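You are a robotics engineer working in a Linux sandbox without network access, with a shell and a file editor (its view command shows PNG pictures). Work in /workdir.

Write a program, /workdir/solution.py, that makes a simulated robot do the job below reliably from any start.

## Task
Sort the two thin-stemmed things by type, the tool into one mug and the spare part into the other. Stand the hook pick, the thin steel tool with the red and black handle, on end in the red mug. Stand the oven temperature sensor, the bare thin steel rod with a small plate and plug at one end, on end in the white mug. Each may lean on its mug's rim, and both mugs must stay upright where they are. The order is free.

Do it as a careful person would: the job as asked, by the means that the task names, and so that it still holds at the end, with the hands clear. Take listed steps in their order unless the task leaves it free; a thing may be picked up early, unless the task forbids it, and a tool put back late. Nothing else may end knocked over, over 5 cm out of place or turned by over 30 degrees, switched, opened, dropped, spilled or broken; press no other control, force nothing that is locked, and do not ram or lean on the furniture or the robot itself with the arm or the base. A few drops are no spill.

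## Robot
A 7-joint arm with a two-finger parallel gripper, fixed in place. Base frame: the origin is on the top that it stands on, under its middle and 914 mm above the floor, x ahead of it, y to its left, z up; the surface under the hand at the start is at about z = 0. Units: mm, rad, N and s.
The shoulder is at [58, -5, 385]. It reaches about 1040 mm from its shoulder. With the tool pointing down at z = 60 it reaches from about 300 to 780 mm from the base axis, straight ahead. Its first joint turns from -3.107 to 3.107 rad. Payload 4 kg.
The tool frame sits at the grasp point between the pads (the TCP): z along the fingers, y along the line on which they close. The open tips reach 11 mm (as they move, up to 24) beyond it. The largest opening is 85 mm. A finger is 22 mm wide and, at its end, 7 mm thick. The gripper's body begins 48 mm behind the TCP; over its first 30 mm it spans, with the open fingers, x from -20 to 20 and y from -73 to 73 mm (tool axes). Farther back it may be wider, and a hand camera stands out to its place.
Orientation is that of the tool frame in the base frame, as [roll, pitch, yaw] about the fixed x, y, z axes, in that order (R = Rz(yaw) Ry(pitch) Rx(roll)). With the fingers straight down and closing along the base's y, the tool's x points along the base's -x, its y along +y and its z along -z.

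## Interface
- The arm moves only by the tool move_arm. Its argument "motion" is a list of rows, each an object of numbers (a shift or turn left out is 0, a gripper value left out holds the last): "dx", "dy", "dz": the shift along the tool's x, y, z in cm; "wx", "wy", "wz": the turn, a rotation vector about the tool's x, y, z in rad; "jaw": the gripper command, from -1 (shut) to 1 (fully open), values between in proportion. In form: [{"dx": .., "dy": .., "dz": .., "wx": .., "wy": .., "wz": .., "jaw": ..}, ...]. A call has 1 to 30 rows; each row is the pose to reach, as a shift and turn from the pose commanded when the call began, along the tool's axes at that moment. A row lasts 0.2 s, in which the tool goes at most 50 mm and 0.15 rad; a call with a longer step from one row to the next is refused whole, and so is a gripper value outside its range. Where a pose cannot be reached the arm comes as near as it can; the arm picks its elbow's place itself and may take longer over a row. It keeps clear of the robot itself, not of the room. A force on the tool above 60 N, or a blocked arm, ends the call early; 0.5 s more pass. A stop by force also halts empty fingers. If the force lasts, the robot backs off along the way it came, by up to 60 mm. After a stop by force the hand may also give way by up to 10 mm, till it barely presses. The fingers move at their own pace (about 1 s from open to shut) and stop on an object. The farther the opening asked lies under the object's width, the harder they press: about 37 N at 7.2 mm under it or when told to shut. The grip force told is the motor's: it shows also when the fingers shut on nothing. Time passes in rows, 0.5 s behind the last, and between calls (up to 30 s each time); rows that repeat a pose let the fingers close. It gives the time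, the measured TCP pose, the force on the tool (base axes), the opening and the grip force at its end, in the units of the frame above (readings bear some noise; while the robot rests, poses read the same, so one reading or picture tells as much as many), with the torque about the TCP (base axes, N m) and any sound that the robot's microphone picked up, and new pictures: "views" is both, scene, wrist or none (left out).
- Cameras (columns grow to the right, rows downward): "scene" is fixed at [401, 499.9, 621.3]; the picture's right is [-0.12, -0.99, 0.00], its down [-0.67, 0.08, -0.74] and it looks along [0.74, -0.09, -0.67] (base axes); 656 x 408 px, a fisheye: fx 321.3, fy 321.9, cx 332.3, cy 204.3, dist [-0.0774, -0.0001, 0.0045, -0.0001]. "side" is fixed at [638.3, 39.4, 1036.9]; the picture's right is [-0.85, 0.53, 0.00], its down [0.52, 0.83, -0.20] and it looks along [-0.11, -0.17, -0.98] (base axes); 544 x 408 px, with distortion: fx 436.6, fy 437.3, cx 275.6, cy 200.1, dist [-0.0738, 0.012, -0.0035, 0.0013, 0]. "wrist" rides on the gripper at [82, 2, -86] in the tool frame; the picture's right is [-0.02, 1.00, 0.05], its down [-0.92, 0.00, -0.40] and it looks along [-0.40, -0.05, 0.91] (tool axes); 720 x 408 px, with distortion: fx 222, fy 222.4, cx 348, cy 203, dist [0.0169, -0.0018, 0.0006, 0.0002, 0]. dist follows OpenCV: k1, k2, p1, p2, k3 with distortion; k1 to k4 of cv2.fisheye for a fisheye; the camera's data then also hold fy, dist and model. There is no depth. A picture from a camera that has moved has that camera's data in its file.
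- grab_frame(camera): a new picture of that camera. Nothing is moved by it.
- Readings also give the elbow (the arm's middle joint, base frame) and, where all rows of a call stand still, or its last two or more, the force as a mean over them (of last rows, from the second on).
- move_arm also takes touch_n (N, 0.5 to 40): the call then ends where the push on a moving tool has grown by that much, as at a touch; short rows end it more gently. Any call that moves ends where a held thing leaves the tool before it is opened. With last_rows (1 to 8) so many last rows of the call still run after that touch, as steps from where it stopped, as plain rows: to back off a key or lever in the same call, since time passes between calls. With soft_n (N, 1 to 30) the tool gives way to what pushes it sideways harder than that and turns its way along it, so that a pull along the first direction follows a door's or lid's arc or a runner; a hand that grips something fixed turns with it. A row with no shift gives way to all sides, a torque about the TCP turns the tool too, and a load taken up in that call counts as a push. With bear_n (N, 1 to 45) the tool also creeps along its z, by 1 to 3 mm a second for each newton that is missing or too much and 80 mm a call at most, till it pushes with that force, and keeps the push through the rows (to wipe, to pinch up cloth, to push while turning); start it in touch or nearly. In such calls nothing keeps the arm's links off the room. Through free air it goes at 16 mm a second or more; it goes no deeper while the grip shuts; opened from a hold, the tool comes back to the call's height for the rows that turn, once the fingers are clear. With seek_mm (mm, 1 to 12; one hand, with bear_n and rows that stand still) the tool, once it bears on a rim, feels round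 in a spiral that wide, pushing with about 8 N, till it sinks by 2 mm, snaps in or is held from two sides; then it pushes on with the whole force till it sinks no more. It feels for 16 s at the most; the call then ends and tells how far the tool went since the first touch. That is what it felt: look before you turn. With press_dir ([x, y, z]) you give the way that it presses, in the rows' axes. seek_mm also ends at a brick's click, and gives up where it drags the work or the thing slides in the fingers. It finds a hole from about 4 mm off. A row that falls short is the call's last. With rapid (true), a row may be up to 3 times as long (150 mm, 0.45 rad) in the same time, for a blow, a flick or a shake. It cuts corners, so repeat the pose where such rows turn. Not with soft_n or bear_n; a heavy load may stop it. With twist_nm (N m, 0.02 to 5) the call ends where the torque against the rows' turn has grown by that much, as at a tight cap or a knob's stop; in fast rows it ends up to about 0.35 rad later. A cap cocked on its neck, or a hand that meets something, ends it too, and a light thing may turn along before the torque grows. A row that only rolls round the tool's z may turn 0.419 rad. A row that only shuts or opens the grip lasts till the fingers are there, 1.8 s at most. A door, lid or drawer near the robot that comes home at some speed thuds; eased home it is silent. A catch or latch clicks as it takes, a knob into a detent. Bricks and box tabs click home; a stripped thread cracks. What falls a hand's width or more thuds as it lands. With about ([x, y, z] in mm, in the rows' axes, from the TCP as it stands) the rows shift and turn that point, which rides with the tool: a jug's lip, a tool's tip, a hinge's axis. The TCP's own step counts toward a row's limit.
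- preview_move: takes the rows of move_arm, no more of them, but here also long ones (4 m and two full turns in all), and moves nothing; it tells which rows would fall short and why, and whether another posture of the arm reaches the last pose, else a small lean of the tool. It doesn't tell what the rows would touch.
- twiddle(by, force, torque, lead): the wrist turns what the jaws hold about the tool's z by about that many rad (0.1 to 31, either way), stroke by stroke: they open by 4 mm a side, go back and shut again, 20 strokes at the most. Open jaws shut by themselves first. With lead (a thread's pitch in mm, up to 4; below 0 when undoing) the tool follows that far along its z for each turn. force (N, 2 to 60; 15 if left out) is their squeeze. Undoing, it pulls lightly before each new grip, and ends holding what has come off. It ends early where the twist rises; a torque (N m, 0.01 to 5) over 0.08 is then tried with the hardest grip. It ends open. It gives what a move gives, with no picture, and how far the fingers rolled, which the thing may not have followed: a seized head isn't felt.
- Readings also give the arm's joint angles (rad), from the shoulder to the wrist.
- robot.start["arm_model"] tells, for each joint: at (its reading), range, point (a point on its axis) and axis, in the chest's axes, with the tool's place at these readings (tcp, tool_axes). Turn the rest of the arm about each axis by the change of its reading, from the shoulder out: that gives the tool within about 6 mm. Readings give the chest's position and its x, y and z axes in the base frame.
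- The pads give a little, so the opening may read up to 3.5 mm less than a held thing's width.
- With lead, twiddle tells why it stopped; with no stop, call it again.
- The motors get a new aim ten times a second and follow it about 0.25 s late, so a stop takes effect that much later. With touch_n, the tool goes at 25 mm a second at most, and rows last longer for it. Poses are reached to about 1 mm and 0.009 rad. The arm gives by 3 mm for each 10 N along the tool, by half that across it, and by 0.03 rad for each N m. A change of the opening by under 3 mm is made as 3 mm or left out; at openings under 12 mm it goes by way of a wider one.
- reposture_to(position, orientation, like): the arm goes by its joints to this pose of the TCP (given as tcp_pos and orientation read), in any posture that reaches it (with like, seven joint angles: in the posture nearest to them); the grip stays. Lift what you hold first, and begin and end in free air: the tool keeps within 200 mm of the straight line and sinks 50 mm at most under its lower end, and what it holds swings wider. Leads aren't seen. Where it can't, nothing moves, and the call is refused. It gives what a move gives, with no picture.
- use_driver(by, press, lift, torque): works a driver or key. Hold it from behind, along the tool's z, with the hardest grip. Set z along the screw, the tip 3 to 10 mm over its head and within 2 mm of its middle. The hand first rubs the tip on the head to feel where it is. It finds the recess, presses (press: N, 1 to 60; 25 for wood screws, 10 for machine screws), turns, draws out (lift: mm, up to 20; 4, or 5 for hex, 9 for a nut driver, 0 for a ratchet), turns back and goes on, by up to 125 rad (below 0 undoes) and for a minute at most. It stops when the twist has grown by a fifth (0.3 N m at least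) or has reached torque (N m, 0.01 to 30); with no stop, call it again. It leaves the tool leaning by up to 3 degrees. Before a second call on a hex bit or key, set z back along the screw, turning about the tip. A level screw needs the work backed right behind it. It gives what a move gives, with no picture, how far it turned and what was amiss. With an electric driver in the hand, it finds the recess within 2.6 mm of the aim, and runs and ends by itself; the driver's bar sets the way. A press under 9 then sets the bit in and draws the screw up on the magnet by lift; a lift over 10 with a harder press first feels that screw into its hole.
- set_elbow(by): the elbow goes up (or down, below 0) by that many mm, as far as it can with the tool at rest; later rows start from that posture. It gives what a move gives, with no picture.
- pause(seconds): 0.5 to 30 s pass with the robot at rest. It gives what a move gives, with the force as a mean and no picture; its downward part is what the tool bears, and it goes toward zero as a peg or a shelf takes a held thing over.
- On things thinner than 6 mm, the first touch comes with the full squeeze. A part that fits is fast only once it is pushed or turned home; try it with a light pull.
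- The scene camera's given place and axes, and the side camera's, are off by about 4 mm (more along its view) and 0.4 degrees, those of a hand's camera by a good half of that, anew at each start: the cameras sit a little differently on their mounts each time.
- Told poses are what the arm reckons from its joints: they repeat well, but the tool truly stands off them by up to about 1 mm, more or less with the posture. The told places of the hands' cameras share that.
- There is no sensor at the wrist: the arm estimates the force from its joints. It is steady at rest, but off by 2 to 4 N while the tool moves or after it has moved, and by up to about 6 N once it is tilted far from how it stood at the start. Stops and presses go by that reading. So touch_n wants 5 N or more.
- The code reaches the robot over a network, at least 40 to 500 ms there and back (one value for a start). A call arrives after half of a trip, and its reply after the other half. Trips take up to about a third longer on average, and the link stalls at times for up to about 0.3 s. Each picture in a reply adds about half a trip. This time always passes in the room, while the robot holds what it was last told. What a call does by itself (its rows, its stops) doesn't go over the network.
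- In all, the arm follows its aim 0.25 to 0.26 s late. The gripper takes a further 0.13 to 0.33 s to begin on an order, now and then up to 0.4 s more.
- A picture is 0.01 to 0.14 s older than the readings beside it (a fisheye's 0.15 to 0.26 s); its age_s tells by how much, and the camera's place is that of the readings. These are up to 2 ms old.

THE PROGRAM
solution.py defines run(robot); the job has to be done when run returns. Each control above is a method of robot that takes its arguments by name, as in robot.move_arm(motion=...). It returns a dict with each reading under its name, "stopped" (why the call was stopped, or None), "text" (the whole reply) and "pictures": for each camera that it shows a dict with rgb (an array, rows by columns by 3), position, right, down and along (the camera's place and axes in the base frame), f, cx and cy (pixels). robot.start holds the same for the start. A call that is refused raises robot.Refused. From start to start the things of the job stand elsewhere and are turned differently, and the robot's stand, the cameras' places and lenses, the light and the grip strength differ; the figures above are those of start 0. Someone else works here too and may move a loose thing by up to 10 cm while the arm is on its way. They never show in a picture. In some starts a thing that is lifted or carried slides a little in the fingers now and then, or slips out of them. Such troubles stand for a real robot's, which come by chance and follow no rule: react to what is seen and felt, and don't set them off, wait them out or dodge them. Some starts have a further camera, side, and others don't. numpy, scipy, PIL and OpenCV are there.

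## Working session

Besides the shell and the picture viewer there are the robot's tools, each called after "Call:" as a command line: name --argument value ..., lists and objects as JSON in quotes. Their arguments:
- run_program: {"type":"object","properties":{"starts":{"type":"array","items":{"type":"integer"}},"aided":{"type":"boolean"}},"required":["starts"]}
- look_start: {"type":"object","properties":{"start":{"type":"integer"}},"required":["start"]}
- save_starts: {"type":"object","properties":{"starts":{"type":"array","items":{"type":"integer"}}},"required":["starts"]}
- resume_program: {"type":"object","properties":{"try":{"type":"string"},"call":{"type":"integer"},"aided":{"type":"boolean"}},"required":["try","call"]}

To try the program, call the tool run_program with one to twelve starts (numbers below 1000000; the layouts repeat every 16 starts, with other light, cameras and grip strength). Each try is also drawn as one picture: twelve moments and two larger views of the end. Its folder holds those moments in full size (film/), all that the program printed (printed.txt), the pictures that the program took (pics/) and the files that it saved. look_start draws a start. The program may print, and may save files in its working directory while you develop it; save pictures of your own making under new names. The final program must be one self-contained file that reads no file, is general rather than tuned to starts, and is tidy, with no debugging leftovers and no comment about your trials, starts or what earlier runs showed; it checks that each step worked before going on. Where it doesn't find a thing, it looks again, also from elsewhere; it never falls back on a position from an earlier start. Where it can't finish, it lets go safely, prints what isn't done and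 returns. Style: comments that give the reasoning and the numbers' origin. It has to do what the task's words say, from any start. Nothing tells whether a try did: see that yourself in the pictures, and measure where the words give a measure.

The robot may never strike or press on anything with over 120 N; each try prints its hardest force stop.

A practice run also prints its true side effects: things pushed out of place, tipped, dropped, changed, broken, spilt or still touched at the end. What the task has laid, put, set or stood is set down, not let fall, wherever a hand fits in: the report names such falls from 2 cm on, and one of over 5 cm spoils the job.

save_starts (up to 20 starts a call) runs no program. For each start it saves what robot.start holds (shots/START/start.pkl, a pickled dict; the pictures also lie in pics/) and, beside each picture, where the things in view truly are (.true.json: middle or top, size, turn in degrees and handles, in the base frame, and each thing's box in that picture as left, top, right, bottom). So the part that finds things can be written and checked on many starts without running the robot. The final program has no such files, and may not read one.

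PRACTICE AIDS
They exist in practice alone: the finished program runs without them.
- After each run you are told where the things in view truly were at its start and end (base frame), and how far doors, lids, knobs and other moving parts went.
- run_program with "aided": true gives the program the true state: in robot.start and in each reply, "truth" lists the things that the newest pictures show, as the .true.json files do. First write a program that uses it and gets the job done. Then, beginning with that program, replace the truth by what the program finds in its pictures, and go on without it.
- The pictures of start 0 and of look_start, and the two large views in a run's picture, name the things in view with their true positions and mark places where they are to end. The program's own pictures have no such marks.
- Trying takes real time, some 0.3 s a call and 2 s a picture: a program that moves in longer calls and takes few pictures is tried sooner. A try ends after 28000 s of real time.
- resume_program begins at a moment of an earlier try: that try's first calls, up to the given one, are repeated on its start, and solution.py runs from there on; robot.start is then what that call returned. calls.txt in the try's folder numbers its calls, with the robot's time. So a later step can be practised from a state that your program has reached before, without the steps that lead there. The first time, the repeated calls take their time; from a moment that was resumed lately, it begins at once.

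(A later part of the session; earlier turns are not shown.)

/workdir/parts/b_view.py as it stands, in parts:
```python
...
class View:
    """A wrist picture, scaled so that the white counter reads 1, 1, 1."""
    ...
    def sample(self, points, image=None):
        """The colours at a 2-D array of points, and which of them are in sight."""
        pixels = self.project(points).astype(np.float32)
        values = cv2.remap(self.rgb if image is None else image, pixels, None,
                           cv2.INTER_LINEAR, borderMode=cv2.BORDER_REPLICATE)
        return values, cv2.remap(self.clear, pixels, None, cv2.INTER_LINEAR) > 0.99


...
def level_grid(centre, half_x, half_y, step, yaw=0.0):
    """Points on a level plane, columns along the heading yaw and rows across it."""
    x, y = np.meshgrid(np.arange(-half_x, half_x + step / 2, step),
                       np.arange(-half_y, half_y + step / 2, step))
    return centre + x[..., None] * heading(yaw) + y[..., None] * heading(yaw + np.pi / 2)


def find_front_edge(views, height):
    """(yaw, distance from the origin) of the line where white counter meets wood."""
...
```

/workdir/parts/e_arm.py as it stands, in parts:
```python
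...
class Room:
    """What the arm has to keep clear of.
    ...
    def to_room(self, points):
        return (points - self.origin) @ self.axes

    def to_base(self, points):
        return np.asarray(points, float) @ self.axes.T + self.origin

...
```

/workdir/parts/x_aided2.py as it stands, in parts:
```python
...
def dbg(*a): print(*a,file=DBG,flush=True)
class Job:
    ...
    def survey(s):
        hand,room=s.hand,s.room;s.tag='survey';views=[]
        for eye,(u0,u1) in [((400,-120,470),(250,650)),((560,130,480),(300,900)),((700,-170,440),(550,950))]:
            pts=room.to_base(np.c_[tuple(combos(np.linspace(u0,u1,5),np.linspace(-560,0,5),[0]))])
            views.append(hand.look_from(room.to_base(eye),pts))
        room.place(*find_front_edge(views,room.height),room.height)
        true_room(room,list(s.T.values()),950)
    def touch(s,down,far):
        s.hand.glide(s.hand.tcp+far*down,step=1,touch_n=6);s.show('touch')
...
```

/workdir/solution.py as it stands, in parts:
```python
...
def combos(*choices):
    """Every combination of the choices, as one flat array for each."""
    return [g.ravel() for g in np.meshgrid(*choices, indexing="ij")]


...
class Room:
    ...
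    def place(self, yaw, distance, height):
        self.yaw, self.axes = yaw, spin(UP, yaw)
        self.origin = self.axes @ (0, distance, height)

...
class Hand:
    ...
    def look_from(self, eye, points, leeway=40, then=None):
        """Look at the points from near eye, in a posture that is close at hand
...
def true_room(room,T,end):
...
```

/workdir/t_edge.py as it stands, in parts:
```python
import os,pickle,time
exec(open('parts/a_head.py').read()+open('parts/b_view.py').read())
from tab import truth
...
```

View /workdir/v/a.png

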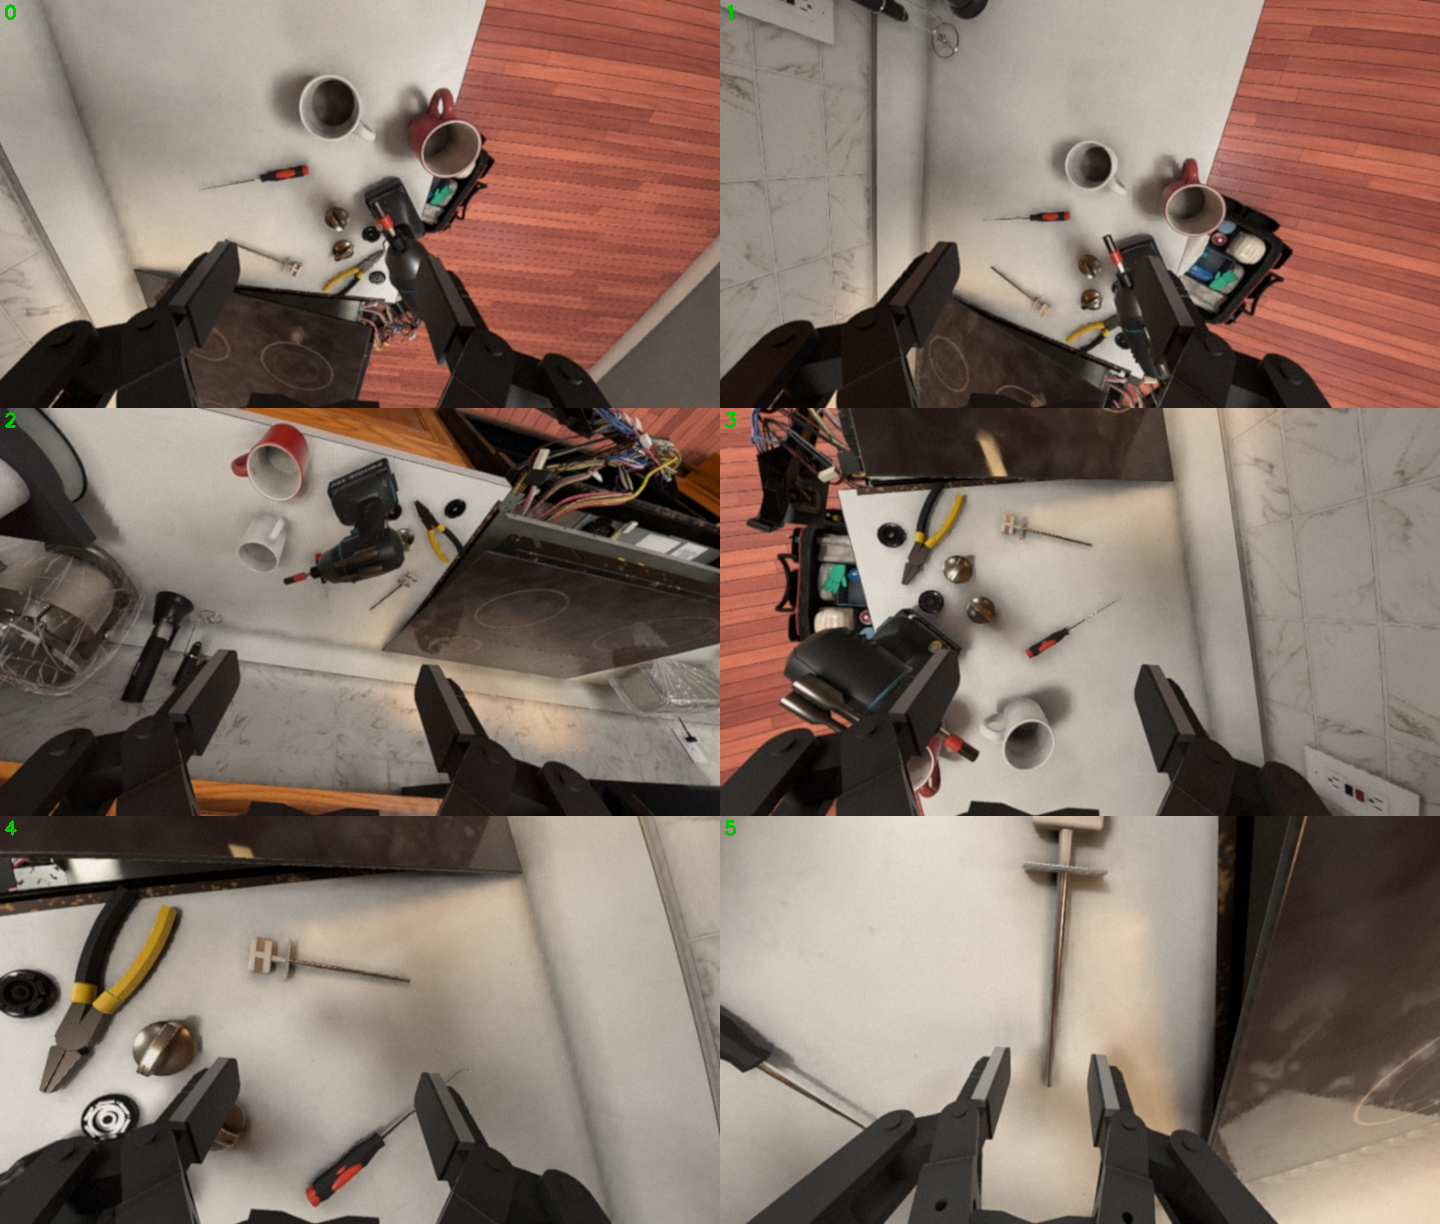

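```bash
cd /workdir && cat > dev.py <<'EOF'
import pickle,glob,os,sys,cv2,numpy as np,time
def load_parts(names):
    g=sys._getframe(1).f_globals
    for n in names:
        exec(compile(open(f'parts/{n}.py').read(),f'parts/{n}.py','exec'),g)
def log(run):
    L=pickle.load(open(f'runs/{run}/log.pkl','rb'))
    f=sorted(glob.glob(f'runs/{run}/pics/*wrist.png'),key=lambda p:int(os.path.basename(p).split('_')[0]))[1:]
    out=[]
    for (tag,name,r,hold,*rest),p in zip(L,f):
        r['pictures']['wrist']['rgb']=cv2.imread(p)[...,::-1].copy();r['file']=p
        out.append((tag,name,r,hold,*rest))
    return out
def show(ims,cols=2,name='v/a.png',scale=1.0):
    ims=[np.asarray(i) for i in ims]
    ims=[(np.clip(i,0,1.25)*200).astype(np.uint8) if i.dtype!=np.uint8 else i for i in ims]
    ims=[np.dstack([i]*3) if i.ndim==2 else i for i in ims]
    h=max(i.shape[0] for i in ims)+2;w=max(i.shape[1] for i in ims)+2
    ims=[cv2.copyMakeBorder(i,0,h-i.shape[0],0,w-i.shape[1],0) for i in ims]
    while len(ims)%cols: ims.append(ims[0]*0)
    im=np.vstack([np.hstack(ims[i:i+cols]) for i in range(0,len(ims),cols)])
    if scale!=1: im=cv2.resize(im,None,fx=scale,fy=scale,interpolation=cv2.INTER_AREA if scale<1 else cv2.INTER_NEAREST)
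    cv2.imwrite(name,im[...,::-1])
EOF
cat > t_end.py <<'EOF'
from dev import *
load_parts(['a_head','b_view','c_things','e_arm'])
ims=[]
for run in ['006_start0','006_start1','006_start6','006_start12']:
    L=log(run);views=[View(r) for t,n,r,h in L[:3]]
    room=Room(*find_front_edge(views,0))
    g=level_grid(room.to_base((650,-280,0)),500,380,2.2,room.yaw)
    for v in views:
        rgb,seen=v.sample(g);ims.append((rgb*seen[...,None])[::-1]);print(run,room.to_room(v.eye).round())
show(ims,3)
EOF
python3 t_end.py
```

```text
006_start0 [ 425. -132.  487.]
006_start0 [565. 138. 461.]
006_start0 [ 671. -187.  454.]
006_start1 [ 425. -127.  486.]
006_start1 [572. 138. 461.]
006_start1 [ 669. -191.  454.]
006_start6 [381. -74. 414.]
006_start6 [371. -99. 438.]
006_start6 [563. 102. 462.]
006_start12 [ 393. -112.  499.]
006_start12 [565. 137. 461.]
006_start12 [ 757. -154.  490.]
```

View /workdir/v/a.png

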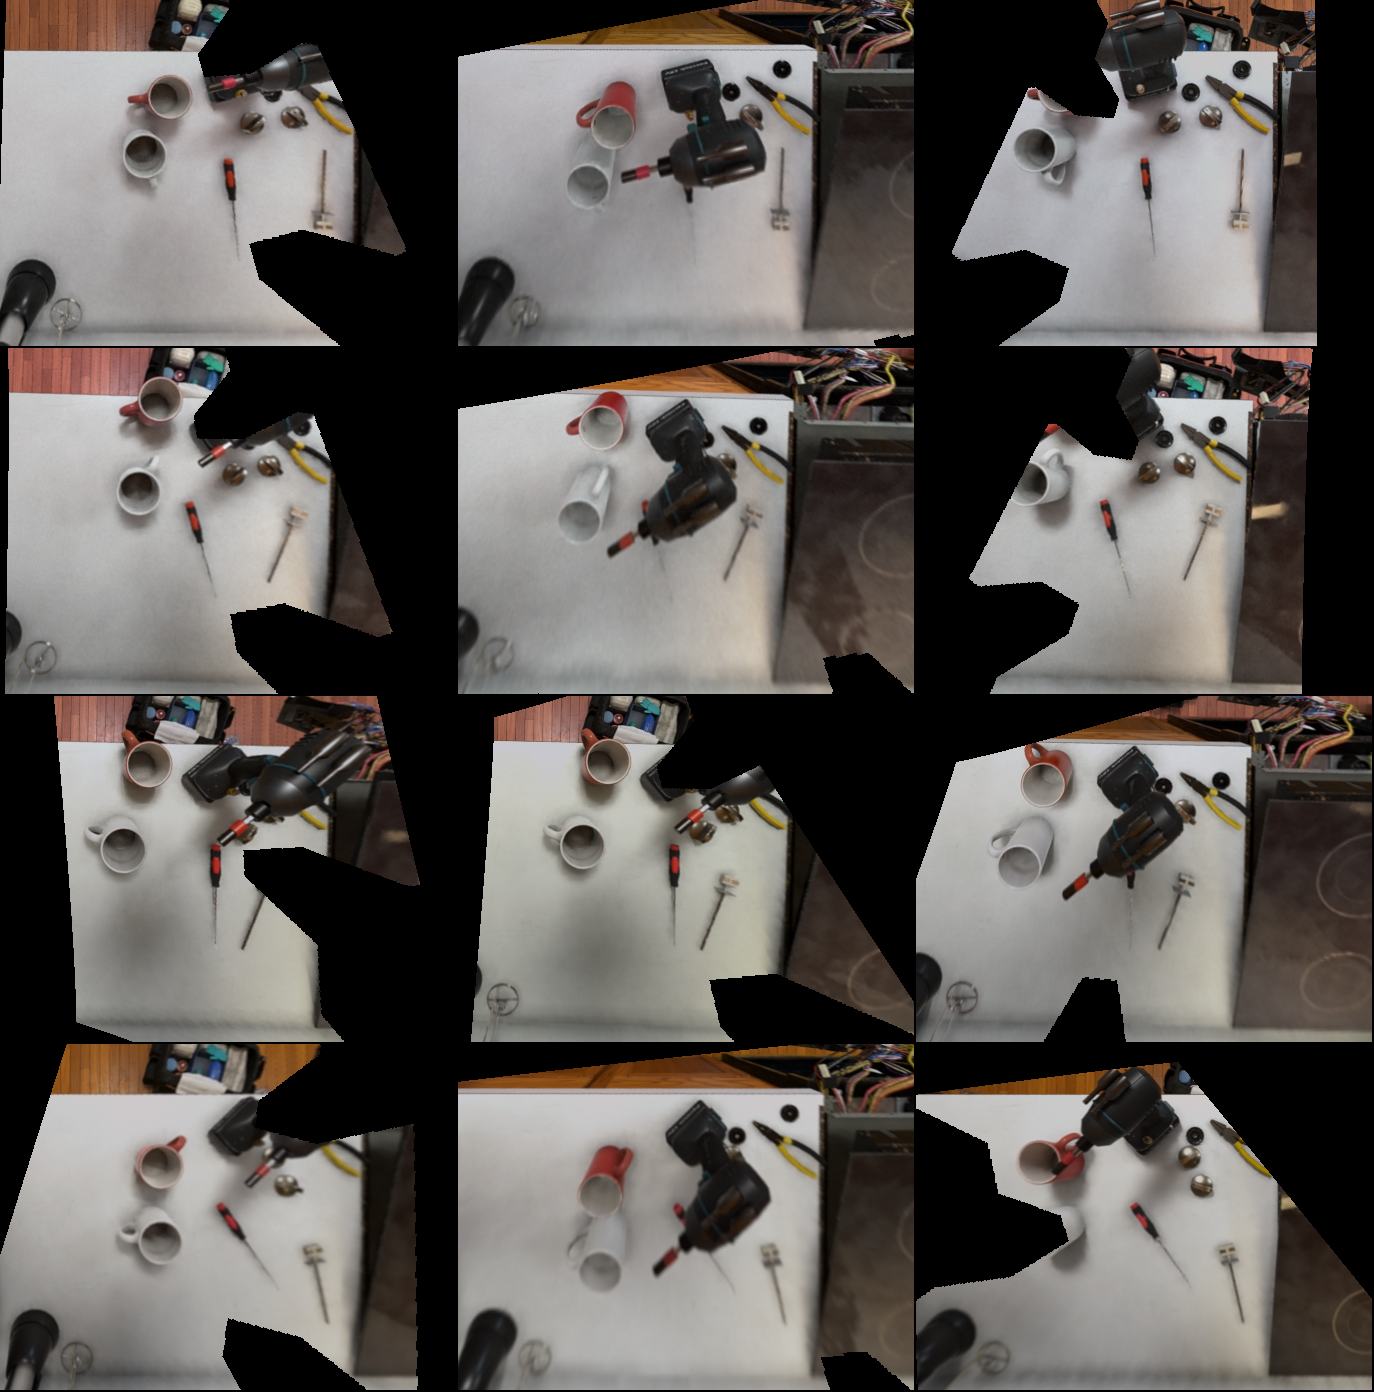

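```bash
cd /workdir && python3 - <<'EOF'
s=open('parts/b_view.py').read()
s=s.rstrip('\n')+'''


def find_counter_end(views, room):
    """How far along the counter its white top meets the dark range, or None."""
    grid = level_grid(room.to_base((1000, -300, 0)), 450, 280, 2, room.yaw)
    votes = 0.0
    for view in views:
        rgb, seen = view.sample(grid)
        near, far = rgb[:, :-8].mean(-1), rgb[:, 8:].mean(-1)
        votes += (seen[:, :-8] & seen[:, 8:] & (near > 0.4) & (far < 0.55 * near)).mean(0)
    votes = ndimage.gaussian_filter1d(votes, 3)
    return room.to_room(grid[0, votes.argmax() + 4])[0] if votes.max() > 0.4 else None


'''
open('parts/b_view.py','w').write(s)
s=open('parts/x_aided2.py').read()
old=s[s.index("        for eye,(u0,u1) in"):s.index("    def touch(")]
new='''        for k in range(4):
            e=room.end
            eye,(u0,u1)=[((400,-140,470),(200,650)),((450,140,470),(300,950)),((e-170,120,460),(400,e)),((e-200,-200,430),(450,e))][k]
            pts=room.to_base(np.c_[tuple(combos(np.linspace(u0,u1,5),np.linspace(-560,0,5),[0]))])
            views.append(hand.look_from(room.to_base(eye),pts))
            room.end=find_counter_end(views,room) or room.end
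        room.place(*find_front_edge(views,room.height),room.height)
        true_room(room,list(s.T.values()),find_counter_end(views,room));dbg('END',room.end)
'''
s=s.replace(old,new)
open('parts/x_aided2.py','w').write(s)
EOF
cat >> t_end.py <<'EOF'
for run in ['006_start0','006_start1','006_start6','006_start12']:
    L=log(run);views=[View(r) for t,n,r,h in L[:3]]
    room=Room(*find_front_edge(views,0))
    print([find_counter_end([v],room) for v in views],find_counter_end(views,room))
EOF
python3 t_end.py | tail -4; cat parts/{a_head,b_view,c_things,e_arm,f_motion,g_plan,x_truth,x_aided2}.py > solution.py
```

```text
[None, np.float64(928.0), np.float64(934.0)] 930.0
[None, np.float64(869.9999999999999), np.float64(873.9999999999999)] 871.9999999999999
[None, None, np.float64(871.9999999999998)] 869.9999999999998
[np.float64(942.0000000000002), np.float64(944.0000000000001), None] 942.0000000000002
```

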